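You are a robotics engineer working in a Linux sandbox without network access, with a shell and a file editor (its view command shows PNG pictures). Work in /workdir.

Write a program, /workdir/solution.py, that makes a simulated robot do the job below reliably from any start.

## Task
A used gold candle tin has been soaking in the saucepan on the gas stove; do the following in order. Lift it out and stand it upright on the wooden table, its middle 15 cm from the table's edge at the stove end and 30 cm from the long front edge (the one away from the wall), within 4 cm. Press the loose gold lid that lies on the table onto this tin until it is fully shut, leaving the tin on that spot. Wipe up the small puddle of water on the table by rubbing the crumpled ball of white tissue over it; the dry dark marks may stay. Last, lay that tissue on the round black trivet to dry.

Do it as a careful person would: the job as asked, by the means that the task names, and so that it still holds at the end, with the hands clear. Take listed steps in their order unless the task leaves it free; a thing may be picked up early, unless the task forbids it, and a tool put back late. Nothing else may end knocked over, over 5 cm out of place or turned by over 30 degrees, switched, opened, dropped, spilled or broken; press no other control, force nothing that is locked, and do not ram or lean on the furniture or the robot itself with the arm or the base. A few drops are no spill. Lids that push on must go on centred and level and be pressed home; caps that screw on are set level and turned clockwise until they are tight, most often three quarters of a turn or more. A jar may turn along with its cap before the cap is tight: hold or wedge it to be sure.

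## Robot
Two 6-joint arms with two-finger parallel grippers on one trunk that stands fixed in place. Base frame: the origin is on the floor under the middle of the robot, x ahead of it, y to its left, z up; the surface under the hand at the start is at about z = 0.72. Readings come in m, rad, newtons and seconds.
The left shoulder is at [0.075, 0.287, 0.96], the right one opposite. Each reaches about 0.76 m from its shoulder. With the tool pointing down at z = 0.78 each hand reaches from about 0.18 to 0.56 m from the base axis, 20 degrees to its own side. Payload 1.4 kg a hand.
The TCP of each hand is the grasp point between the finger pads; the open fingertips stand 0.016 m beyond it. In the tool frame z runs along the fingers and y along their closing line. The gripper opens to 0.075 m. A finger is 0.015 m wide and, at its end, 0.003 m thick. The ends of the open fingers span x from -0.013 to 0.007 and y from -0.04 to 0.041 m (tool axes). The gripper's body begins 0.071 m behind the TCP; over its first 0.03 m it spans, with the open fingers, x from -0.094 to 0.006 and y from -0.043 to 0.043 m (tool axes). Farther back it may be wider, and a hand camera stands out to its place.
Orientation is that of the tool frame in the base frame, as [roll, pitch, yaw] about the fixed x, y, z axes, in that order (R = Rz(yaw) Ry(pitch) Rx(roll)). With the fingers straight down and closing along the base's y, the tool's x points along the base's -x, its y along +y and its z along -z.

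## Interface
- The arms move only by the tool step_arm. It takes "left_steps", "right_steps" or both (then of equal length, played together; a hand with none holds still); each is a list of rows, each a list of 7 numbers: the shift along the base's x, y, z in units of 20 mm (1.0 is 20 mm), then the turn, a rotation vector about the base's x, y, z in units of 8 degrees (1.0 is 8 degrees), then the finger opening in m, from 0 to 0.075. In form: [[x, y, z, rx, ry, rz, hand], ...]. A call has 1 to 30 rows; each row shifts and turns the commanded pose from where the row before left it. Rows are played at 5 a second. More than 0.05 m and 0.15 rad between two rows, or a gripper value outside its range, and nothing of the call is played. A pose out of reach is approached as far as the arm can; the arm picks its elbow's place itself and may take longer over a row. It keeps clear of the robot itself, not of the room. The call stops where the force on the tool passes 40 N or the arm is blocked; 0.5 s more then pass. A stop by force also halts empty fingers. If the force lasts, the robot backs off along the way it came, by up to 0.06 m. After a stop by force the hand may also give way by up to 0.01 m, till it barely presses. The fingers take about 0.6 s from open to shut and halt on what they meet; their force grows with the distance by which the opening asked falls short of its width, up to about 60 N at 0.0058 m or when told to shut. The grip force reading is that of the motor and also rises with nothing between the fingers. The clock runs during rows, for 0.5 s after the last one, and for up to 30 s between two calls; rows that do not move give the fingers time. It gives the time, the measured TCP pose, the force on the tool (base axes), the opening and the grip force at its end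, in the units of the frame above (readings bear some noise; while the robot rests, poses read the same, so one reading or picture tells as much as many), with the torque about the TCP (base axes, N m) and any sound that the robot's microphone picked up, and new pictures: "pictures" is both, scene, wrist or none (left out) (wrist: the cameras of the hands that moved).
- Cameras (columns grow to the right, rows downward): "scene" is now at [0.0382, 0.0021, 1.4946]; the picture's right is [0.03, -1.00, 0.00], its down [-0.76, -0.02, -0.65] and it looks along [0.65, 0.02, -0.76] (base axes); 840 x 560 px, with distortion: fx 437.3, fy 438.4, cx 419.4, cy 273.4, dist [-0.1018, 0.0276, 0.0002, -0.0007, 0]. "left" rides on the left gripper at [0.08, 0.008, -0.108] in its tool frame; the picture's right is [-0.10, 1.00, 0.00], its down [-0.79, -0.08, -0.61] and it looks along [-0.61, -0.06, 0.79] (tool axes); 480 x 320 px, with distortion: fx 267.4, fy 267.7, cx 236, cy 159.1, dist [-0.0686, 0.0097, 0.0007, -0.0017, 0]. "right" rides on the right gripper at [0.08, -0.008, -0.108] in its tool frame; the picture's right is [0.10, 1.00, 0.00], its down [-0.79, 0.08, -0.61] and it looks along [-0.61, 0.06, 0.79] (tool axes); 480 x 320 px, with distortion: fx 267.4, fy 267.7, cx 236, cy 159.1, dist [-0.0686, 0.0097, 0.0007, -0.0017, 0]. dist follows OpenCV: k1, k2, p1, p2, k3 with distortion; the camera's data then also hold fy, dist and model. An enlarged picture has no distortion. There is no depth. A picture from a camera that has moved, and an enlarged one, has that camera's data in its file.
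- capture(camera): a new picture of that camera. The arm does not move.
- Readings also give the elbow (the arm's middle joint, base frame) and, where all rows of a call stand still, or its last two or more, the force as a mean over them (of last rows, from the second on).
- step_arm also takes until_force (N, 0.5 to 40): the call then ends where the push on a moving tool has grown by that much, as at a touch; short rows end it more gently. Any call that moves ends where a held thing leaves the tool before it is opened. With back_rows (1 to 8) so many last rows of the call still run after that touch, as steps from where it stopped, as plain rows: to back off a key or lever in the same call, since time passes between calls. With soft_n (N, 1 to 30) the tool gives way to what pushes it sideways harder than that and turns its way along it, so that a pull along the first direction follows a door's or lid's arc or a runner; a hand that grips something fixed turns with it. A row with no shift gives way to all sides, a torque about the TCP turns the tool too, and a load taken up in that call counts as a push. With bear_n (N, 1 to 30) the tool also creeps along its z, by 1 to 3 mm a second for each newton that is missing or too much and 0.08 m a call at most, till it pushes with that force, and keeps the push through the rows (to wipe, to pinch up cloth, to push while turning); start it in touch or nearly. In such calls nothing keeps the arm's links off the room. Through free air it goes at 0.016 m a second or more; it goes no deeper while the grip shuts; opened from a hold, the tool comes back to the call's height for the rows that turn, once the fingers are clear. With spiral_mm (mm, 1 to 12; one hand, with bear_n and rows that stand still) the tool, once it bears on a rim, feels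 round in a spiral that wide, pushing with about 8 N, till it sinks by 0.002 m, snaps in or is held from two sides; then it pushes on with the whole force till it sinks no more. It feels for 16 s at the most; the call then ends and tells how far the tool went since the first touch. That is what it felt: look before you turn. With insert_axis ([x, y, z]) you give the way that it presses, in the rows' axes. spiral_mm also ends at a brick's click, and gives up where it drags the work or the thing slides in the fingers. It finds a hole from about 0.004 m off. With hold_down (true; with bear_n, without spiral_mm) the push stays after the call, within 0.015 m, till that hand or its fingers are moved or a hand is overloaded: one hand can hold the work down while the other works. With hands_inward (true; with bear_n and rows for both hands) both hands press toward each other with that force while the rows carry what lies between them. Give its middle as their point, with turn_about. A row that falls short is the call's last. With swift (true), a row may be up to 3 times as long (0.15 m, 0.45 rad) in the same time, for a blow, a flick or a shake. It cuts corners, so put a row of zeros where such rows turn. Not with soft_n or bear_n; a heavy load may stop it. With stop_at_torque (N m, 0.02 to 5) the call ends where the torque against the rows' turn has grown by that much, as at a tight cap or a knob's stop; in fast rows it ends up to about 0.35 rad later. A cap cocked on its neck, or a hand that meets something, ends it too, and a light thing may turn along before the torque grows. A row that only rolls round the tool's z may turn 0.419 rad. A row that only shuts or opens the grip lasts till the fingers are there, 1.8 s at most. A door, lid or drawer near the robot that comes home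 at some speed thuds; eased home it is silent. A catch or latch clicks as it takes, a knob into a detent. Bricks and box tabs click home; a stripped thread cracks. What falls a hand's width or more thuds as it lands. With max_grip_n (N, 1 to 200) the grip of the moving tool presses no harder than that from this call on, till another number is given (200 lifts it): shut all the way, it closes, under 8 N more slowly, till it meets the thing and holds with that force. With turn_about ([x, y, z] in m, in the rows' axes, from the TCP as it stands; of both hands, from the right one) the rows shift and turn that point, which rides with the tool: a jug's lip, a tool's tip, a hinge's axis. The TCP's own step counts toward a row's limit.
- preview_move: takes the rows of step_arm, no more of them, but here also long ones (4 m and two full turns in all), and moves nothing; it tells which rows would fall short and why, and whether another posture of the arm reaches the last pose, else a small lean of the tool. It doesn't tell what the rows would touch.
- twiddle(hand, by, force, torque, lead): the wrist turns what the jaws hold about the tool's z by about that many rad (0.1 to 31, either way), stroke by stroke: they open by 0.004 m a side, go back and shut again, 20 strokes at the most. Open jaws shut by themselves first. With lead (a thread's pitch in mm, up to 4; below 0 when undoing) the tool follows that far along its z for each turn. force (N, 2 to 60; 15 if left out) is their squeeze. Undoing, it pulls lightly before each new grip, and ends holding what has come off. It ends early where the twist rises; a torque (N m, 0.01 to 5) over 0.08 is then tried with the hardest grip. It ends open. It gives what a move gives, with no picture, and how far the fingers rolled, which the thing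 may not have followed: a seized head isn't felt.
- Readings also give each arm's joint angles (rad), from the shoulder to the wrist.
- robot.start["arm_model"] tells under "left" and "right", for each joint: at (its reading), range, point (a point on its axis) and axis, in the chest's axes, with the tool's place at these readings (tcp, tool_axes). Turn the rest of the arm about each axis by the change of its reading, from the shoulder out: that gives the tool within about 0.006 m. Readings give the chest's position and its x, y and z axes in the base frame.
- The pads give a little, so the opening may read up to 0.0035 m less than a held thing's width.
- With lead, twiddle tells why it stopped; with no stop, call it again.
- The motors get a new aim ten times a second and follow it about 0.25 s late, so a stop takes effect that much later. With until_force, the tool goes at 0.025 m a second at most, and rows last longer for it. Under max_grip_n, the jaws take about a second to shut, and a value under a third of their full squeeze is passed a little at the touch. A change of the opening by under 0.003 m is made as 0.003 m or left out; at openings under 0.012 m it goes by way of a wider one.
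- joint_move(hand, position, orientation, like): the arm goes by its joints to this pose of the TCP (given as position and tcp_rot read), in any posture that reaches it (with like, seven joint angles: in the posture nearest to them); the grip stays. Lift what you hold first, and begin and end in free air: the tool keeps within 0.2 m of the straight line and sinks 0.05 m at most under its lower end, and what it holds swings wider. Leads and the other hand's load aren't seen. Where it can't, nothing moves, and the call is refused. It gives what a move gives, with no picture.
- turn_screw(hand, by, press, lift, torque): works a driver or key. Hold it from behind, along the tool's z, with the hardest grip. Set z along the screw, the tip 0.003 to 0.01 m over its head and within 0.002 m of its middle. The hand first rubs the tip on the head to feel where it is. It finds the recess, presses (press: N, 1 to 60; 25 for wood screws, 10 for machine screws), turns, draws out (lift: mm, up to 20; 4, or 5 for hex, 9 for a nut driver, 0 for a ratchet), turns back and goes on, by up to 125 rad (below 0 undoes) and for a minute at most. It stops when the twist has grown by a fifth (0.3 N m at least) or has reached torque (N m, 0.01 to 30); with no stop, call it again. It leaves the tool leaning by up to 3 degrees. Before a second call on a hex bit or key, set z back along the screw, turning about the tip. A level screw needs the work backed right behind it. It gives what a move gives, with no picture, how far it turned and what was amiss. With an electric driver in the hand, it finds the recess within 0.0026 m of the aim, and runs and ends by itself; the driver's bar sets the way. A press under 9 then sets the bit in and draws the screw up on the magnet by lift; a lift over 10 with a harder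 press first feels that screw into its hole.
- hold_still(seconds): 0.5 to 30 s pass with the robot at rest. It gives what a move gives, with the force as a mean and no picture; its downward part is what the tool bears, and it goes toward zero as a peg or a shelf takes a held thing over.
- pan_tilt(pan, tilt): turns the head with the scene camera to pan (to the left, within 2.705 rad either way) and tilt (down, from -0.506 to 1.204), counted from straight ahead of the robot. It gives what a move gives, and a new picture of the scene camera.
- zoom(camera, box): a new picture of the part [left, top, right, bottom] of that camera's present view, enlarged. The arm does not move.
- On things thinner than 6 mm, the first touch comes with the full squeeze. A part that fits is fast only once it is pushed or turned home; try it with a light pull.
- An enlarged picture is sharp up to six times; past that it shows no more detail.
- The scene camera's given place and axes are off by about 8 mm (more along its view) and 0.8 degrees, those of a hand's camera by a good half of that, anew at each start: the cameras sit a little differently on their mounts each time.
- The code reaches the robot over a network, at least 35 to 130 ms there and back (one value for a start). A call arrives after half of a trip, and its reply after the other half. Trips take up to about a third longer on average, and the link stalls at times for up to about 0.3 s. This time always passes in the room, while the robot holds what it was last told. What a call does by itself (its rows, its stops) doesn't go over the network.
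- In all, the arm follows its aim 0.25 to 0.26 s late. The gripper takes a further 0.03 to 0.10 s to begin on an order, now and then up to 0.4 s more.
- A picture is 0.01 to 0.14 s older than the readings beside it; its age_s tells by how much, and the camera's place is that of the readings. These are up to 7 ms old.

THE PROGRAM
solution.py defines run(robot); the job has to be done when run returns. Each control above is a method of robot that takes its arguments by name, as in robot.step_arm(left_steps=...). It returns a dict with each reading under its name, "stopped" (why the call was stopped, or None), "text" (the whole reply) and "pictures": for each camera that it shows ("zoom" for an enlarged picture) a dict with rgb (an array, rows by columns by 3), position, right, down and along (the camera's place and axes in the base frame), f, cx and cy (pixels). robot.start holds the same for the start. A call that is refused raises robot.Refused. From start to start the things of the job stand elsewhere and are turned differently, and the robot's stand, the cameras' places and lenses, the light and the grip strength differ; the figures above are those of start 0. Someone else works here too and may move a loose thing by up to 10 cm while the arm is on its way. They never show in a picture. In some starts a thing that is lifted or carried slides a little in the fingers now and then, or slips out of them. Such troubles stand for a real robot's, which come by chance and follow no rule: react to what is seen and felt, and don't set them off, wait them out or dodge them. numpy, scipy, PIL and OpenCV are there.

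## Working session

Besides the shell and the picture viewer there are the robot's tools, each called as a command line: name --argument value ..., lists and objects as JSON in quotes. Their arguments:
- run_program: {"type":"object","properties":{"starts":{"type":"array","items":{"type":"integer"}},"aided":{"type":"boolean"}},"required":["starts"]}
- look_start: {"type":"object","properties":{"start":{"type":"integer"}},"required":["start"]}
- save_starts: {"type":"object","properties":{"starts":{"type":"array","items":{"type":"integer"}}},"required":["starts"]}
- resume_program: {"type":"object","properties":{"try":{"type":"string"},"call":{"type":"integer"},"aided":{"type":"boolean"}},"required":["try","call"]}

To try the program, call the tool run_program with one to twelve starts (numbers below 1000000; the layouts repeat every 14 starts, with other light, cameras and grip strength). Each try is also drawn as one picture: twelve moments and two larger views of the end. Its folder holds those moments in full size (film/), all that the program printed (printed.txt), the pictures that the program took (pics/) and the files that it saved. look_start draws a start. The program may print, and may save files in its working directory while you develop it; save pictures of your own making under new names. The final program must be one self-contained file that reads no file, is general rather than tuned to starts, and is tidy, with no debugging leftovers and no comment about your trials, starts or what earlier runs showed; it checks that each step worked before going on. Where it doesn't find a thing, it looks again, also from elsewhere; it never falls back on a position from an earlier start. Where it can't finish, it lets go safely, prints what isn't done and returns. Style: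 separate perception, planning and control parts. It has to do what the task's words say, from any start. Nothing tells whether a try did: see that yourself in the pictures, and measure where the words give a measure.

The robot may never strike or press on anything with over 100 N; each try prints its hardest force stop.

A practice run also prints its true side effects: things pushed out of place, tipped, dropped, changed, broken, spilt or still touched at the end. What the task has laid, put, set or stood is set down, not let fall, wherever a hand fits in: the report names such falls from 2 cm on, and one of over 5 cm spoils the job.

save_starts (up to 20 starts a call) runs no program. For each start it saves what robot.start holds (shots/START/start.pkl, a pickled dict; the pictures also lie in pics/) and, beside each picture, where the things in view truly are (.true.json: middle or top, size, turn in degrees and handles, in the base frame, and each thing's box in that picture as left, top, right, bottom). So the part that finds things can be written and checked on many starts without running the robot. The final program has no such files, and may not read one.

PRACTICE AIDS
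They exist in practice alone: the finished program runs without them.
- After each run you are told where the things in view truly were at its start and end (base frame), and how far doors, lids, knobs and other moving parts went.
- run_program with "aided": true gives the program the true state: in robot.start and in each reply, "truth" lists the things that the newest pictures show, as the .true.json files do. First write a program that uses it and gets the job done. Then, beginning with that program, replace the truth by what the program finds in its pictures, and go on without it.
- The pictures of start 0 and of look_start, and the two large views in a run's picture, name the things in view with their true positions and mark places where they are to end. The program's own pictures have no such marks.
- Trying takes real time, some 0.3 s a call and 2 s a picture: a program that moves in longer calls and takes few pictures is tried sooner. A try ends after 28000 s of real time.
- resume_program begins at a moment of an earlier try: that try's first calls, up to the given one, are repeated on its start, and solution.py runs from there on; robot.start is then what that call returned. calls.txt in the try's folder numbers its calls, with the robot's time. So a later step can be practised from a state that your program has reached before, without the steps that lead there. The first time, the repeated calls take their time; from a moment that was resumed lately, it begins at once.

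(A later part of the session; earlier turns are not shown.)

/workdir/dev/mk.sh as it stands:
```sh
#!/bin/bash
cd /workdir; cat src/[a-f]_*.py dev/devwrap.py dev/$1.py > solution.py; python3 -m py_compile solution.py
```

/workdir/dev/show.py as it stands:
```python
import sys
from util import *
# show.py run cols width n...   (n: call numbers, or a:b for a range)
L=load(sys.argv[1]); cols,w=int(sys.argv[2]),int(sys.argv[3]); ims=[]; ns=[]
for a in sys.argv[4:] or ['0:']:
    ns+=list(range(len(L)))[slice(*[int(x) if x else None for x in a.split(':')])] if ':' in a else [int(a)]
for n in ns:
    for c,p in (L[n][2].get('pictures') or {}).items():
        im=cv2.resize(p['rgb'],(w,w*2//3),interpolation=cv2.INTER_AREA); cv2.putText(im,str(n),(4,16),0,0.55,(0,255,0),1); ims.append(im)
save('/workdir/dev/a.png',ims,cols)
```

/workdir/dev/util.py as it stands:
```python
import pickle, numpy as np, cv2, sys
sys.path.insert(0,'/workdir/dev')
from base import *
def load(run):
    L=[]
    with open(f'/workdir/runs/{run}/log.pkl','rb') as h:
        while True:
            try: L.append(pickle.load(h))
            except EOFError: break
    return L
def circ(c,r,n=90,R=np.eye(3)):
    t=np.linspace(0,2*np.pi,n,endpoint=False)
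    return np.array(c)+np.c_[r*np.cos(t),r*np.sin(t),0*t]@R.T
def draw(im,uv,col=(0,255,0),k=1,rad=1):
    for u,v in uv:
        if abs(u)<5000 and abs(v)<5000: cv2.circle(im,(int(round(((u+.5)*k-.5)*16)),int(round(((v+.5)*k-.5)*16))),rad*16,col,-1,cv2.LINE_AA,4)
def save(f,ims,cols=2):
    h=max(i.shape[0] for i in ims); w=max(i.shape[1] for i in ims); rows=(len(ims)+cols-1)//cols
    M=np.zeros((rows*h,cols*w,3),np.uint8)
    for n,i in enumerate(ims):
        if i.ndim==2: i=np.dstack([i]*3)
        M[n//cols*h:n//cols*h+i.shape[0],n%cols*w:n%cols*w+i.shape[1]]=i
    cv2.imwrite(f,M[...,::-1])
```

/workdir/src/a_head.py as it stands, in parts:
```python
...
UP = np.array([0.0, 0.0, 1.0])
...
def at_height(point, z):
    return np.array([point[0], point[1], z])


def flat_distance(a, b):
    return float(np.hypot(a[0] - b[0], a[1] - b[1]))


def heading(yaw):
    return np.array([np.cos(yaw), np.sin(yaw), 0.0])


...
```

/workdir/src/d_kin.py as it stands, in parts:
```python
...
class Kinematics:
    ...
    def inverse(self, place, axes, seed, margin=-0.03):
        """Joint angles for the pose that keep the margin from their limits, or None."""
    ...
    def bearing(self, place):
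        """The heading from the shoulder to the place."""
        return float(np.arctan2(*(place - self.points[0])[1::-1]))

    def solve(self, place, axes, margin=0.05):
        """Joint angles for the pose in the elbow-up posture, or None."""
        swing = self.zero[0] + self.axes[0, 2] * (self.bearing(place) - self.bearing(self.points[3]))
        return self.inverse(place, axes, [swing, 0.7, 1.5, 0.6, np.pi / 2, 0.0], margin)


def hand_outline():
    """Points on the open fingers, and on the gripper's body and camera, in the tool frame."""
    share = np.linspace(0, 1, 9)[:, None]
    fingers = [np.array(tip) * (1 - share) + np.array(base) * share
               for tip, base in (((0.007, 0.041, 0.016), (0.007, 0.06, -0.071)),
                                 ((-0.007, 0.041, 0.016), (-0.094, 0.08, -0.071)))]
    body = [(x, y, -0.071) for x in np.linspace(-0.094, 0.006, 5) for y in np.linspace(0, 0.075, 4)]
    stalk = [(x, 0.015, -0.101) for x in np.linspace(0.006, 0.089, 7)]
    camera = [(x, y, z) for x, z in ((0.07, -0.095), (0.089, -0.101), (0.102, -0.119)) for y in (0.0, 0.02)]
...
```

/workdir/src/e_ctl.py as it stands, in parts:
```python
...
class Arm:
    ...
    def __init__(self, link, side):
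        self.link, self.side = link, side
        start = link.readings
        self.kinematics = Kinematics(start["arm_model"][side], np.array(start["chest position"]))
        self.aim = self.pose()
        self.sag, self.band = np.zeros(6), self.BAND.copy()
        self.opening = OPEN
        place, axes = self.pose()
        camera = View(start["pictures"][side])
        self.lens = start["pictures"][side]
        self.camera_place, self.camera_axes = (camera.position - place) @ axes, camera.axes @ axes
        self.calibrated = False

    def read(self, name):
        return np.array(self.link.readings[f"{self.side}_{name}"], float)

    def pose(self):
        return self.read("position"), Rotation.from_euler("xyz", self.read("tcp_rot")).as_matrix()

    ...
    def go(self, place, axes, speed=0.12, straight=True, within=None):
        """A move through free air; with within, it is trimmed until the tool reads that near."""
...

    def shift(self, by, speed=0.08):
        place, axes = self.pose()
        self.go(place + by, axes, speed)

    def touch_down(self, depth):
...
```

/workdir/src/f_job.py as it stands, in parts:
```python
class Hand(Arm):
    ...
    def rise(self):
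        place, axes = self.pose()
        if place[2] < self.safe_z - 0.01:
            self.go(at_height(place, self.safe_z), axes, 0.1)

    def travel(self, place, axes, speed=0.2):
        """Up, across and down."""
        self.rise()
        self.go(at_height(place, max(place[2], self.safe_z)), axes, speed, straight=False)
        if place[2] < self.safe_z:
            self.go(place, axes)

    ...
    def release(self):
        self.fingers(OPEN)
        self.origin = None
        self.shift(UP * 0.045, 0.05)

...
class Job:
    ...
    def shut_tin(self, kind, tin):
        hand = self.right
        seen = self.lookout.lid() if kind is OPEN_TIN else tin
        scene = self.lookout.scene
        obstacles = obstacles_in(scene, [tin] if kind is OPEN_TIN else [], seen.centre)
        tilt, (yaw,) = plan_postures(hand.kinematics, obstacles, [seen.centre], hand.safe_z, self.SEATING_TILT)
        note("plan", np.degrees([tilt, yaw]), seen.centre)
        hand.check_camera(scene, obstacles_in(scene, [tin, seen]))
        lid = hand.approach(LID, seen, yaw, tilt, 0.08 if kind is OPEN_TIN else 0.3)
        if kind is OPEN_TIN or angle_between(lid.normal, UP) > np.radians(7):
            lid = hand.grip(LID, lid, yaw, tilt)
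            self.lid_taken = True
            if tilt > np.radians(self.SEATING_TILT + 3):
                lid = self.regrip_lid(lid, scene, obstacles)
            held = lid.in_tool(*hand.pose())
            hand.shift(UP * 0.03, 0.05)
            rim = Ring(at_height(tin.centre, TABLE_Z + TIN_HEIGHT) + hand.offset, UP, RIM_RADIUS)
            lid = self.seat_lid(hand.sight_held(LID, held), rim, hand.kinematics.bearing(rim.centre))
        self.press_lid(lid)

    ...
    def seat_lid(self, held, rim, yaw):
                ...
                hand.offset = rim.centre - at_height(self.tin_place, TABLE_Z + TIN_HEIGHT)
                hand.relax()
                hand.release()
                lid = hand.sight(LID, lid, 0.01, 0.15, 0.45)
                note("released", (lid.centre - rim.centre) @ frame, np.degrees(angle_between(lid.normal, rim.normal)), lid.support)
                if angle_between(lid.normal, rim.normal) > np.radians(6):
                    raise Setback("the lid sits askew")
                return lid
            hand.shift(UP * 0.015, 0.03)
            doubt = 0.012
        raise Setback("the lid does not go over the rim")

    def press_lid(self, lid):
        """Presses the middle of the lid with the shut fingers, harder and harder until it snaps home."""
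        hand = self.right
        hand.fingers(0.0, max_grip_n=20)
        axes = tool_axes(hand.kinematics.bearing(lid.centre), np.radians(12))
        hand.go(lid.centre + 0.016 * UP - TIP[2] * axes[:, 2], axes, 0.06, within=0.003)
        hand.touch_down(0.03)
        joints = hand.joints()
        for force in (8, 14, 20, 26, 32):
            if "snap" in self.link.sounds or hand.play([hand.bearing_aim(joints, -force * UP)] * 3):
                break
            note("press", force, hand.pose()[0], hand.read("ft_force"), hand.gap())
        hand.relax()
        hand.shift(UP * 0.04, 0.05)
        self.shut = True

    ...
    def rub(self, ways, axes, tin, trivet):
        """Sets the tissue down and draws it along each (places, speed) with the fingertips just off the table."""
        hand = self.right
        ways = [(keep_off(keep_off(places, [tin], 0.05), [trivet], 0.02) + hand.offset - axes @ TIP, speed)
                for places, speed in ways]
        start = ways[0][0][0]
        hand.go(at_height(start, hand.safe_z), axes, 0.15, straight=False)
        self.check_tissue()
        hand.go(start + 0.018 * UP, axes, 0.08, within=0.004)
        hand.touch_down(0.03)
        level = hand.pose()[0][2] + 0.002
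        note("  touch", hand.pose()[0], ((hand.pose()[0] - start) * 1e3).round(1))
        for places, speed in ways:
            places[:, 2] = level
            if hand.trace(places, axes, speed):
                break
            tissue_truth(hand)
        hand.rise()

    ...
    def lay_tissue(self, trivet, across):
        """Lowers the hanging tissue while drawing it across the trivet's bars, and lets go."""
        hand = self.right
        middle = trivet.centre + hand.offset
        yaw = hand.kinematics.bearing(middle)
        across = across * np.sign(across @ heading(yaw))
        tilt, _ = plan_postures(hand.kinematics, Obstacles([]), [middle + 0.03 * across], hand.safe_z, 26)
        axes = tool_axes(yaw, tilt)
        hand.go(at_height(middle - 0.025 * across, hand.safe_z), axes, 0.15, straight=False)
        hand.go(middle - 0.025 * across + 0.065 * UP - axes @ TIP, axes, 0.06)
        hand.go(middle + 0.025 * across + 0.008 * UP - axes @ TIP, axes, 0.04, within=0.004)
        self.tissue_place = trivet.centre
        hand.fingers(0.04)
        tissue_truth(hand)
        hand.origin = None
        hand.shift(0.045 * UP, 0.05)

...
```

View /workdir/dev/b.png

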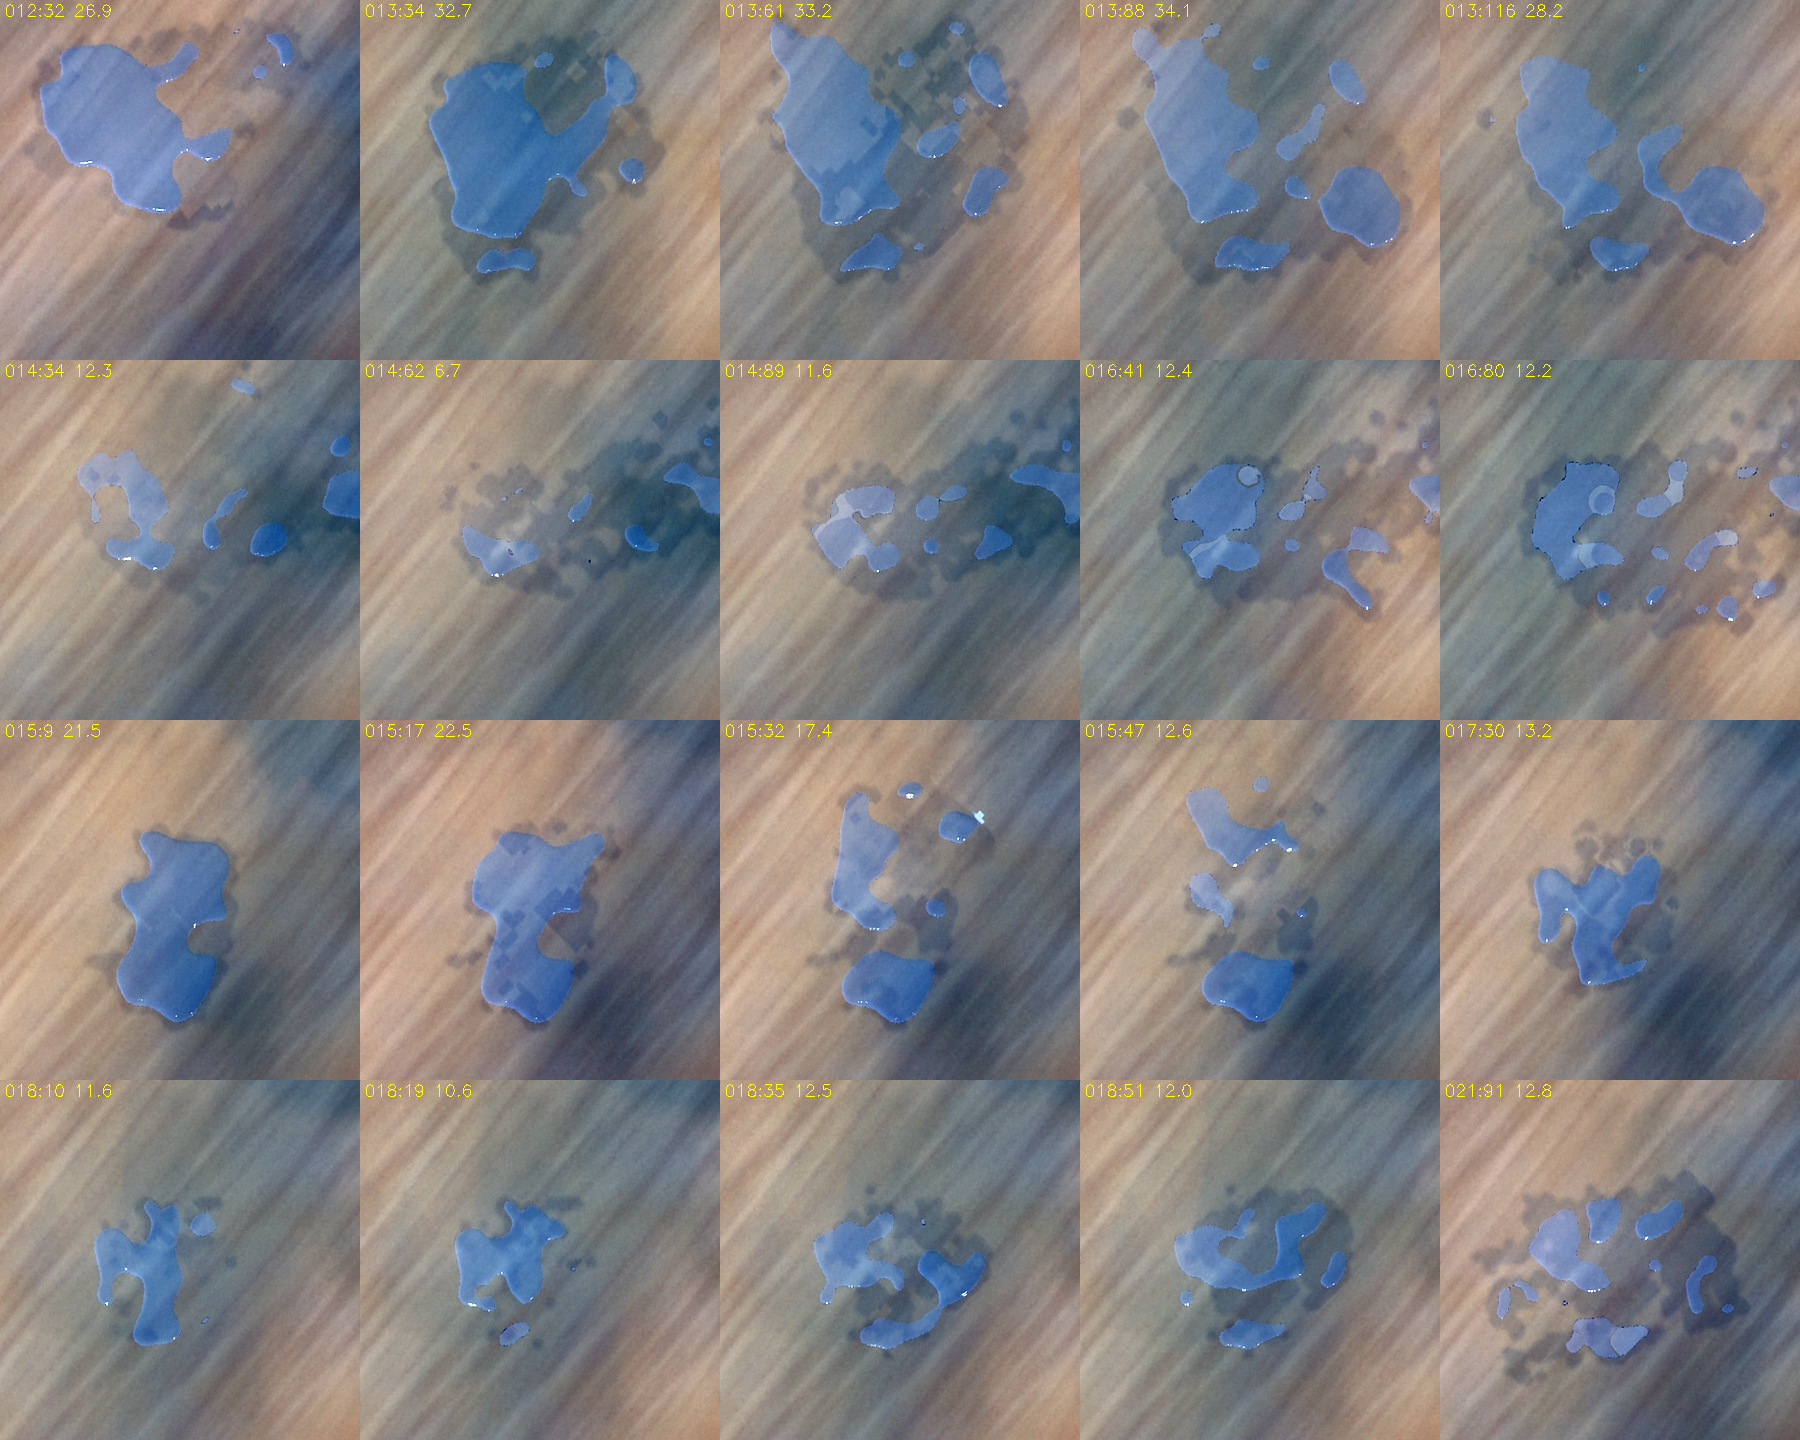

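View /workdir/dev/a.png

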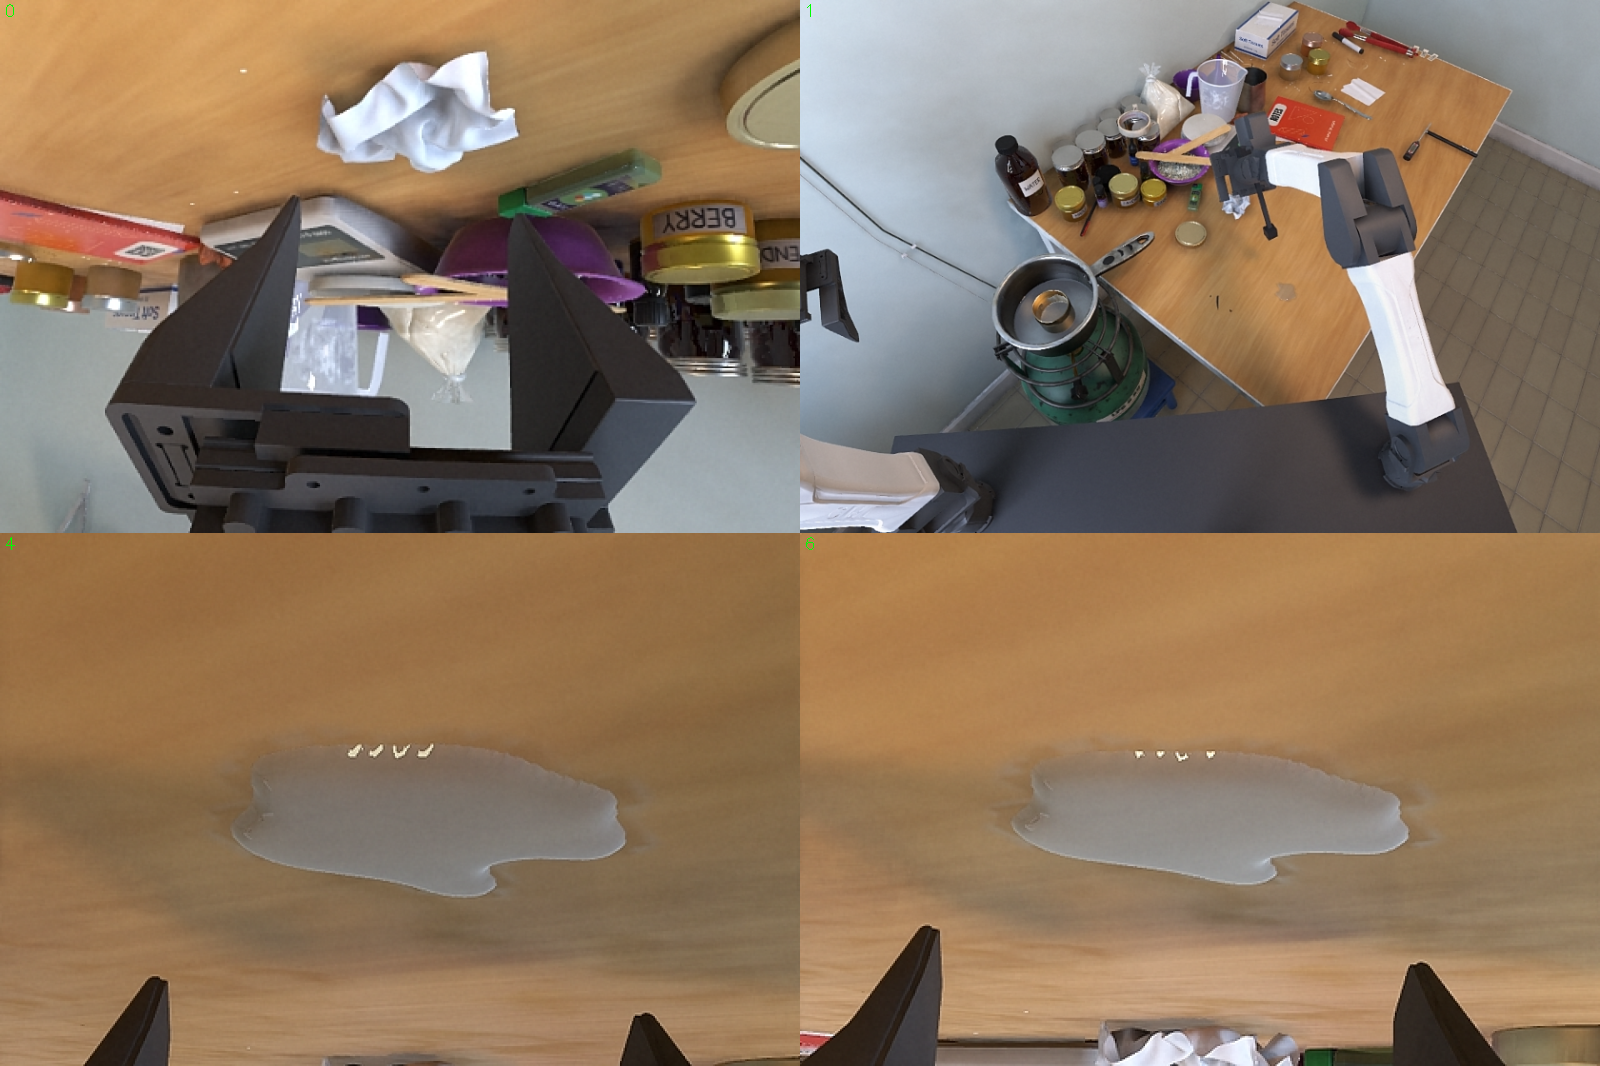

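```bash
cd /workdir && python3 - <<'E'
import re
p='src/d_kin.py'; s=open(p).read()
s=s.replace('''        return self.inverse(place, axes, [swing, 0.7, 1.5, 0.6, np.pi / 2, 0.0], margin)
''','''        return self.inverse(place, axes, [swing, 0.7, 1.5, 0.6, np.pi / 2, 0.0], margin)

    def within_reach(self, place, axes):
        """The place, drawn back toward the shoulder as far as it takes to leave the elbow bent."""
        for back in np.arange(0, 0.15, 0.005):
            nearer = place - back * heading(self.bearing(place))
            joints = self.solve(nearer, axes, 0.0)
            if joints is not None and joints[self.ELBOW] > 0.25:
                return nearer
        return place
''')
open(p,'w').write(s)
p='src/e_ctl.py'; s=open(p).read()
s=s.replace('''    def shift(self, by, speed=0.08):
        place, axes = self.pose()
        self.go(place + by, axes, speed)
''','''    def lift(self, height, speed=0.05):
        """Straight up; where the arm is too short for that, the last part leans back toward the shoulder."""
        place, axes = self.pose()
        top = self.kinematics.within_reach(place + height * UP, axes)
        if flat_distance(top, place) > 0.004:
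            self.go(self.kinematics.within_reach(place + 0.7 * height * UP, axes), axes, speed)
        self.go(top, axes, speed)
''')
open(p,'w').write(s)
p='src/f_job.py'; s=open(p).read()
s=s.replace('''        place, axes = self.pose()
        if place[2] < self.safe_z - 0.01:
            self.go(at_height(place, self.safe_z), axes, 0.1)
''','''        height = self.safe_z - self.pose()[0][2]
        if height > 0.01:
            self.lift(height, 0.1)

    def cross_over(self, place, axes, speed=0.2):
        """Up to the safe height, and across to above the place."""
        self.rise()
        above = self.kinematics.within_reach(at_height(place, max(place[2], self.safe_z)), axes)
        self.go(above, axes, speed, straight=False)
''')
s=s.replace('''        """Up, across and down."""
        self.rise()
        self.go(at_height(place, max(place[2], self.safe_z)), axes, speed, straight=False)
''','''        self.cross_over(place, axes, speed)
''')
s=s.replace('self.shift(UP * 0.045, 0.05)','self.lift(0.045)').replace('hand.shift(UP * 0.03, 0.05)','hand.lift(0.03)').replace('hand.shift(UP * 0.015, 0.03)','hand.lift(0.015, 0.03)').replace('hand.shift(UP * 0.04, 0.05)','hand.lift(0.04)').replace('hand.shift(0.045 * UP, 0.05)','hand.lift(0.045)')
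s=s.replace('hand.go(at_height(start, hand.safe_z), axes, 0.15, straight=False)','hand.cross_over(start, axes, 0.15)').replace('hand.go(at_height(middle - 0.025 * across, hand.safe_z), axes, 0.15, straight=False)','hand.cross_over(middle - 0.025 * across, axes, 0.15)')
open(p,'w').write(s)
E
grep -n "shift(" src/*.py; dev/mk.sh j1
```

```text
(no output)
```

run_program --starts '[29,32]' --aided true

```text
start 29: the program ran to its end; ended at 521 s after 320 calls; force stops 0; side effects: none; picture: runs/025_start29/film.png
truly, at the start (base frame, m): used tin middle [0.424, 0.269, 0.775], turned -45.0 degrees; table middle top [0.636, -0.141, 0.72], turned -45.0 degrees; crumpled tissue middle [0.694, -0.121, 0.729], its own corners [[0.648, -0.114, 0.726], [0.698, -0.155, 0.72], [0.734, -0.123, 0.72], [0.691, -0.088, 0.721]], 61% lying open; trivet top [0.574, -0.397, 0.738], turned -117.0 degrees; saucepan middle [0.467, 0.212, 0.785], turned -57.0 degrees; gas knob middle [0.308, 0.248, 0.644], turned to -0.0 degrees (shut 0.0, open -120.0); tin lid middle [0.615, -0.007, 0.726], turned -45.0 degrees
truly, at the end (base frame, m): used tin middle [0.476, -0.056, 0.747], turned -83.0 degrees; table middle top [0.636, -0.141, 0.72], turned -45.0 degrees; crumpled tissue middle [0.693, -0.073, 0.729], its own corners [[0.656, -0.06, 0.733], [0.7, -0.088, 0.724], [0.719, -0.067, 0.722], [0.706, -0.064, 0.722]], 25% lying open; trivet top [0.574, -0.397, 0.738], turned -117.0 degrees; saucepan middle [0.467, 0.212, 0.785], turned -57.0 degrees; gas knob middle [0.308, 0.248, 0.644], turned to -0.0 degrees (shut 0.0, open -120.0); trivet middle [0.574, -0.397, 0.729], turned -117.0 degrees
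truly, parts that move: gas knob turns from 0 (shut) to -120 (open) degrees: -0 at the start, -0 to -0 on the way, -0 at the end; lighter button slides from 0 (shut) to 4 (open) mm: -0 at the start, -0 to -0 on the way, -0 at the end; scale power button slides from 0 (shut) to 1 (open) mm: -0 at the start, -0 to -0 on the way, -0 at the end; scale tare button slides from 0 (shut) to 1 (open) mm: -0 at the start, -0 to -0 on the way, -0 at the end; scale light button slides from 0 (shut) to 1 (open) mm: -0 at the start, -0 to -0 on the way, -0 at the end
106 heard: snap
136 Setback: the tissue does not hang from the fingers
179 Setback: the tissue does not hang from the fingers
220 Setback: the tissue does not hang from the fingers
260 Setback: the tissue does not hang from the fingers
299 Setback: the tissue does not hang from the fingers
320 end True False snap

start 32: the program ran to its end; ended at 491 s after 276 calls; force stops 0; side effects: none; picture: runs/025_start32/film.png
truly, at the start (base frame, m): used tin middle [0.389, 0.233, 0.775], turned -45.0 degrees; table middle top [0.601, -0.177, 0.72], turned -45.0 degrees; crumpled tissue middle [0.658, -0.157, 0.729], its own corners [[0.613, -0.15, 0.726], [0.663, -0.19, 0.72], [0.699, -0.158, 0.72], [0.656, -0.124, 0.721]], 61% lying open; trivet top [0.6, -0.442, 0.738], turned -18.0 degrees; saucepan middle [0.431, 0.176, 0.785], turned -57.0 degrees; gas knob middle [0.272, 0.213, 0.644], turned to -0.0 degrees (shut 0.0, open -120.0); tin lid middle [0.58, -0.042, 0.726], turned -45.0 degrees
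truly, at the end (base frame, m): used tin middle [0.45, -0.088, 0.747], turned -84.0 degrees; table middle top [0.601, -0.177, 0.72], turned -45.0 degrees; crumpled tissue middle [0.585, -0.4, 0.748], its own corners [[0.541, -0.403, 0.738], [0.588, -0.415, 0.741], [0.619, -0.4, 0.757], [0.587, -0.379, 0.739]], 35% lying open; trivet top [0.6, -0.442, 0.738], turned -18.0 degrees; saucepan middle [0.431, 0.176, 0.785], turned -57.0 degrees; gas knob middle [0.272, 0.213, 0.644], turned to -0.0 degrees (shut 0.0, open -120.0)
truly, parts that move: gas knob turns from 0 (shut) to -120 (open) degrees: -0 at the start, -0 to -0 on the way, -0 at the end; lighter button slides from 0 (shut) to 4 (open) mm: -0 at the start, -0 to -0 on the way, -0 at the end; scale power button slides from 0 (shut) to 1 (open) mm: -0 at the start, -0 to -0 on the way, -0 at the end; scale tare button slides from 0 (shut) to 1 (open) mm: -0 at the start, -0 to -0 on the way, -0 at the end; scale light button slides from 0 (shut) to 1 (open) mm: -0 at the start, -0 to -0 on the way, -0 at the end; notebook cover turns from 0 (shut) to 178 (open) degrees: -0 at the start, -0 to -0 on the way, -0 at the end
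79 heard: snap
132 film 22.8 of 12.5
134 Setback: the tissue does not hang from the fingers
195 film 24.2 of 17.0
214 film 26.0 of 17.0
246 Setback: the hand does not reach [ 1.02 -0.61  0.74]
252 Setback: the hand does not reach [ 1.02 -0.61  0.74]
258 Setback: the hand does not reach [ 1.02 -0.61  0.74]
264 Setback: the hand does not reach [ 1.02 -0.61  0.74]
270 Setback: the hand does not reach [ 1.02 -0.61  0.74]
276 end True True snap
```

```bash
cd /workdir; for s in 29 32; do echo == $s; awk '/ tissue \[/{f=1} f' runs/025_start$s/notes.txt | cut -c1-170 | head -60; done; cd dev; python3 show.py 025_start29 5 380 112:185;  cp a.png b.png; python3 show.py 025_start32 5 380 86:247
```

```text
== 29
117 t=174 tissue [ 0.6965 -0.108   0.73  ] 37 trivet [ 0.568 -0.378  0.738] [-0.8683  0.496   0.    ]
118 t=176 plan [52.     16.7741] beyond 0.0252636428661184 offset [-0.0023 -0.0183 -0.008 ]
121 t=184   tissue seen [-20.2   3.8]
123 t=186   tissue seen [-15.   2.]
133 t=203   pinched [ 0.7139 -0.1152  0.7281] [ 5.1  0.7 -9.2] 0.0018
136 t=208 Setback: the tissue does not hang from the fingers
153 t=238 tin lidded tin [ 0.4823 -0.0415  0.776 ] 0.97 spot [ 0.4843 -0.0432  0.72  ] off 0.0027
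157 t=243 tissue [ 0.6888 -0.098   0.73  ] 28 trivet [ 0.568 -0.378  0.738] [-0.8688  0.4952  0.    ]
158 t=244 plan [50.     17.8017] beyond 0.023439644723880847 offset [-0.0023 -0.0183 -0.008 ]
161 t=253   tissue seen [-19.5  -0.5]
163 t=255   tissue seen [-13.7   2.3]
176 t=276   pinched [ 0.7074 -0.108   0.7277] [ 6.5  1.8 -9.9] 0.0024
179 t=281 Setback: the tissue does not hang from the fingers
196 t=310 tin lidded tin [ 0.4823 -0.0415  0.776 ] 0.97 spot [ 0.4843 -0.0432  0.72  ] off 0.0027
200 t=315 tissue [ 0.6915 -0.0872  0.73  ] 17 trivet [ 0.568 -0.378  0.738] [-0.8682  0.4962  0.    ]
201 t=317 plan [52.     18.6126] beyond 0.02502189812324538 offset [-0.0023 -0.0183 -0.008 ]
204 t=326   tissue seen [-19.7   2.3]
206 t=327   tissue seen [-13.8   3.8]
217 t=346   pinched [ 0.707  -0.0938  0.727 ] [  3.9   0.6 -10.3] 0.0024
220 t=351 Setback: the tissue does not hang from the fingers
237 t=380 tin lidded tin [ 0.4822 -0.0415  0.776 ] 0.97 spot [ 0.4843 -0.0432  0.72  ] off 0.0027
241 t=384 tissue [ 0.6911 -0.0768  0.73  ] 15 trivet [ 0.568 -0.378  0.738] [-0.8683  0.496   0.    ]
242 t=386 plan [52.    19.465] beyond 0.024669890357782734 offset [-0.0023 -0.0183 -0.008 ]
245 t=394   tissue seen [-20.    2.3]
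247 t=396   tissue seen [-14.5   3.7]
257 t=414   pinched [ 0.7096 -0.0826  0.7314] [ 7.3  1.4 -5.9] 0.0022
260 t=419 Setback: the tissue does not hang from the fingers
277 t=449 tin lidded tin [ 0.4822 -0.0415  0.776 ] 0.97 spot [ 0.4843 -0.0432  0.72  ] off 0.0027
281 t=454 tissue [ 0.6923 -0.0696  0.73  ] 15 trivet [ 0.568 -0.378  0.738] [-0.8686  0.4956  0.    ]
282 t=456 plan [52.     20.0164] beyond 0.024952526301105282 offset [-0.0023 -0.0183 -0.008 ]
285 t=464   tissue seen [-19.9   1.3]
287 t=466   tissue seen [-13.4   4.7]
296 t=482   pinched [ 0.71   -0.0757  0.7299] [ 6.4  0.9 -7.4] 0.0022
299 t=488 Setback: the tissue does not hang from the fingers
316 t=516 tin lidded tin [ 0.4822 -0.0415  0.776 ] 0.97 spot [ 0.4843 -0.0432  0.72  ] off 0.0027
320 t=520 tissue [ 0.6905 -0.059   0.73  ] 15 trivet [ 0.568 -0.378  0.738] [-0.8686  0.4956  0.    ]
320 t=520 end True False snap
== 32
90 t=138 tissue [ 0.6452 -0.1566  0.73  ] 36 trivet [ 0.586 -0.436  0.738] [0.3389 0.9408 0.    ]
91 t=140 plan [42.     13.7805] beyond 0.025418922093174947 offset [ 0.0129 -0.0012 -0.0072]
94 t=147   tissue seen [-11.4   4.4]
96 t=149   tissue seen [-8.4 -0.6]
105 t=165   pinched [ 0.6845 -0.1471  0.7323] [ 8.   2.2 -7.1] 0.0015
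109 t=170     tissue-tcp [-26. -18.   3.] open 0.48 tcp [ 0.4502 -0.2202  0.8461] 0.0015
120 t=185   touch [ 0.4539 -0.221   0.7304] [4.8 1.1 0.4]
125 t=207     tissue-tcp [-28. -18.   5.] open 0.46 tcp [ 0.456  -0.2228  0.7324] 0.0015
129 t=226     tissue-tcp [-29. -17.   5.] open 0.46 tcp [ 0.4534 -0.2217  0.7333] 0.0015
132 t=231 film 22.8 of 12.5
134 t=233 Setback: the tissue does not hang from the fingers
152 t=264 tin lidded tin [ 0.4414 -0.0875  0.776 ] 0.96 spot [ 0.437  -0.0923  0.72  ] off 0.0065
156 t=268 tissue [ 0.6468 -0.1664  0.73  ] 29 trivet [ 0.586 -0.436  0.738] [0.3405 0.9402 0.    ]
157 t=270 plan [42.    12.836] beyond 0.027080946854311297 offset [ 0.0129 -0.0012 -0.0072]
160 t=278   tissue seen [-4.2  0.5]
162 t=280   tissue seen [-1.1  0.9]
171 t=296   pinched [ 0.6857 -0.1628  0.732 ] [ 5.4 -1.4 -7.4] 0.0019
175 t=301     tissue-tcp [-23.  -2.   0.] open 0.33 tcp [ 0.4555 -0.2112  0.8487] 0.0019
183 t=311   touch [ 0.451  -0.2114  0.7308] [-1.5 -0.6  0.8]
188 t=333     tissue-tcp [-21.  -3.   3.] open 0.33 tcp [ 0.456  -0.2104  0.7319] 0.0019
192 t=352     tissue-tcp [-22.  -3.   3.] open 0.33 tcp [ 0.452  -0.2105  0.7324] 0.0019
195 t=357 film 24.2 of 17.0
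198 t=359     tissue-tcp [-22.  -3.   0.] open 0.32 tcp [ 0.409  -0.3048  0.8497] 0.0019
206 t=369   touch [ 0.4008 -0.304   0.7308] [-6.3  0.8  0.8]
211 t=394     tissue-tcp [-22.  -1.   2.] open 0.32 tcp [ 0.4906 -0.2841  0.7318] 0.0019
214 t=397 film 26.0 of 17.0
217 t=399     tissue-tcp [-23.  -3.   0.] open 0.32 tcp [ 0.4116 -0.3049  0.8496] 0.0019
225 t=410   touch [ 0.4051 -0.3047  0.7308] [-3.7  1.2  0.8]
230 t=432     tissue-tcp [-22.  -2.   1.] open 0.32 tcp [ 0.4637 -0.172   0.7327] 0.0019
236 t=444     tissue-tcp [-23.  13.  -8.] open 0.36 tcp [ 0.6082 -0.4122  0.7558] 0.04
242 t=455 tin lidded tin [ 0.4414 -0.0875  0.776 ] 0.96 spot [ 0.437  -0.0923  0.72  ] off 0.0066
246 t=459 tissue [ 1.0172 -0.6033  0.73  ] 40 trivet [ 0.584 -0.436  0.738] [0.2818 0.9595 0.    ]
246 t=459 Setback: the hand does not reach [ 1.02 -0.61  0.74]
248 t=461 tin lidded tin [ 0.4414 -0.0875  0.776 ] 0.96 spot [ 0.437  -0.0923  0.72  ] off 0.0066
252 t=465 tissue [ 1.0172 -0.6032  0.73  ] 40 trivet [ 0.586 -0.436  0.738] [0.2854 0.9584 0.    ]
252 t=465 Setback: the hand does not reach [ 1.02 -0.61  0.74]
254 t=467 tin lidded tin [ 0.4414 -0.0875  0.776 ] 0.97 spot [ 0.437  -0.0923  0.72  ] off 0.0066
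258 t=472 tissue [ 1.017  -0.6035  0.73  ] 40 trivet [ 0.586 -0.436  0.738] [0.2872 0.9579 0.    ]
258 t=472 Setback: the hand does not reach [ 1.02 -0.61  0.74]
260 t=474 tin lidded tin [ 0.4414 -0.0875  0.776 ] 0.96 spot [ 0.437  -0.0923  0.72  ] off 0.0066
264 t=478 tissue [ 1.0172 -0.6033  0.73  ] 40 trivet [ 0.586 -0.436  0.738] [0.2876 0.9577 0.    ]
264 t=478 Setback: the hand does not reach [ 1.02 -0.61  0.74]
266 t=480 tin lidded tin [ 0.4414 -0.0875  0.776 ] 0.97 spot [ 0.437  -0.0923  0.72  ] off 0.0066
270 t=484 tissue [ 1.017  -0.6035  0.73  ] 40 trivet [ 0.586 -0.436  0.738] [0.2891 0.9573 0.    ]
270 t=484 Setback: the hand does not reach [ 1.02 -0.61  0.74]
272 t=486 tin lidded tin [ 0.4414 -0.0875  0.776 ] 0.97 spot [ 0.437  -0.0923  0.72  ] off 0.0065
276 t=490 tissue [ 1.0173 -0.6032  0.73  ] 41 trivet [ 0.586 -0.436  0.738] [0.2862 0.9582 0.    ]
276 t=490 end True True snap
```

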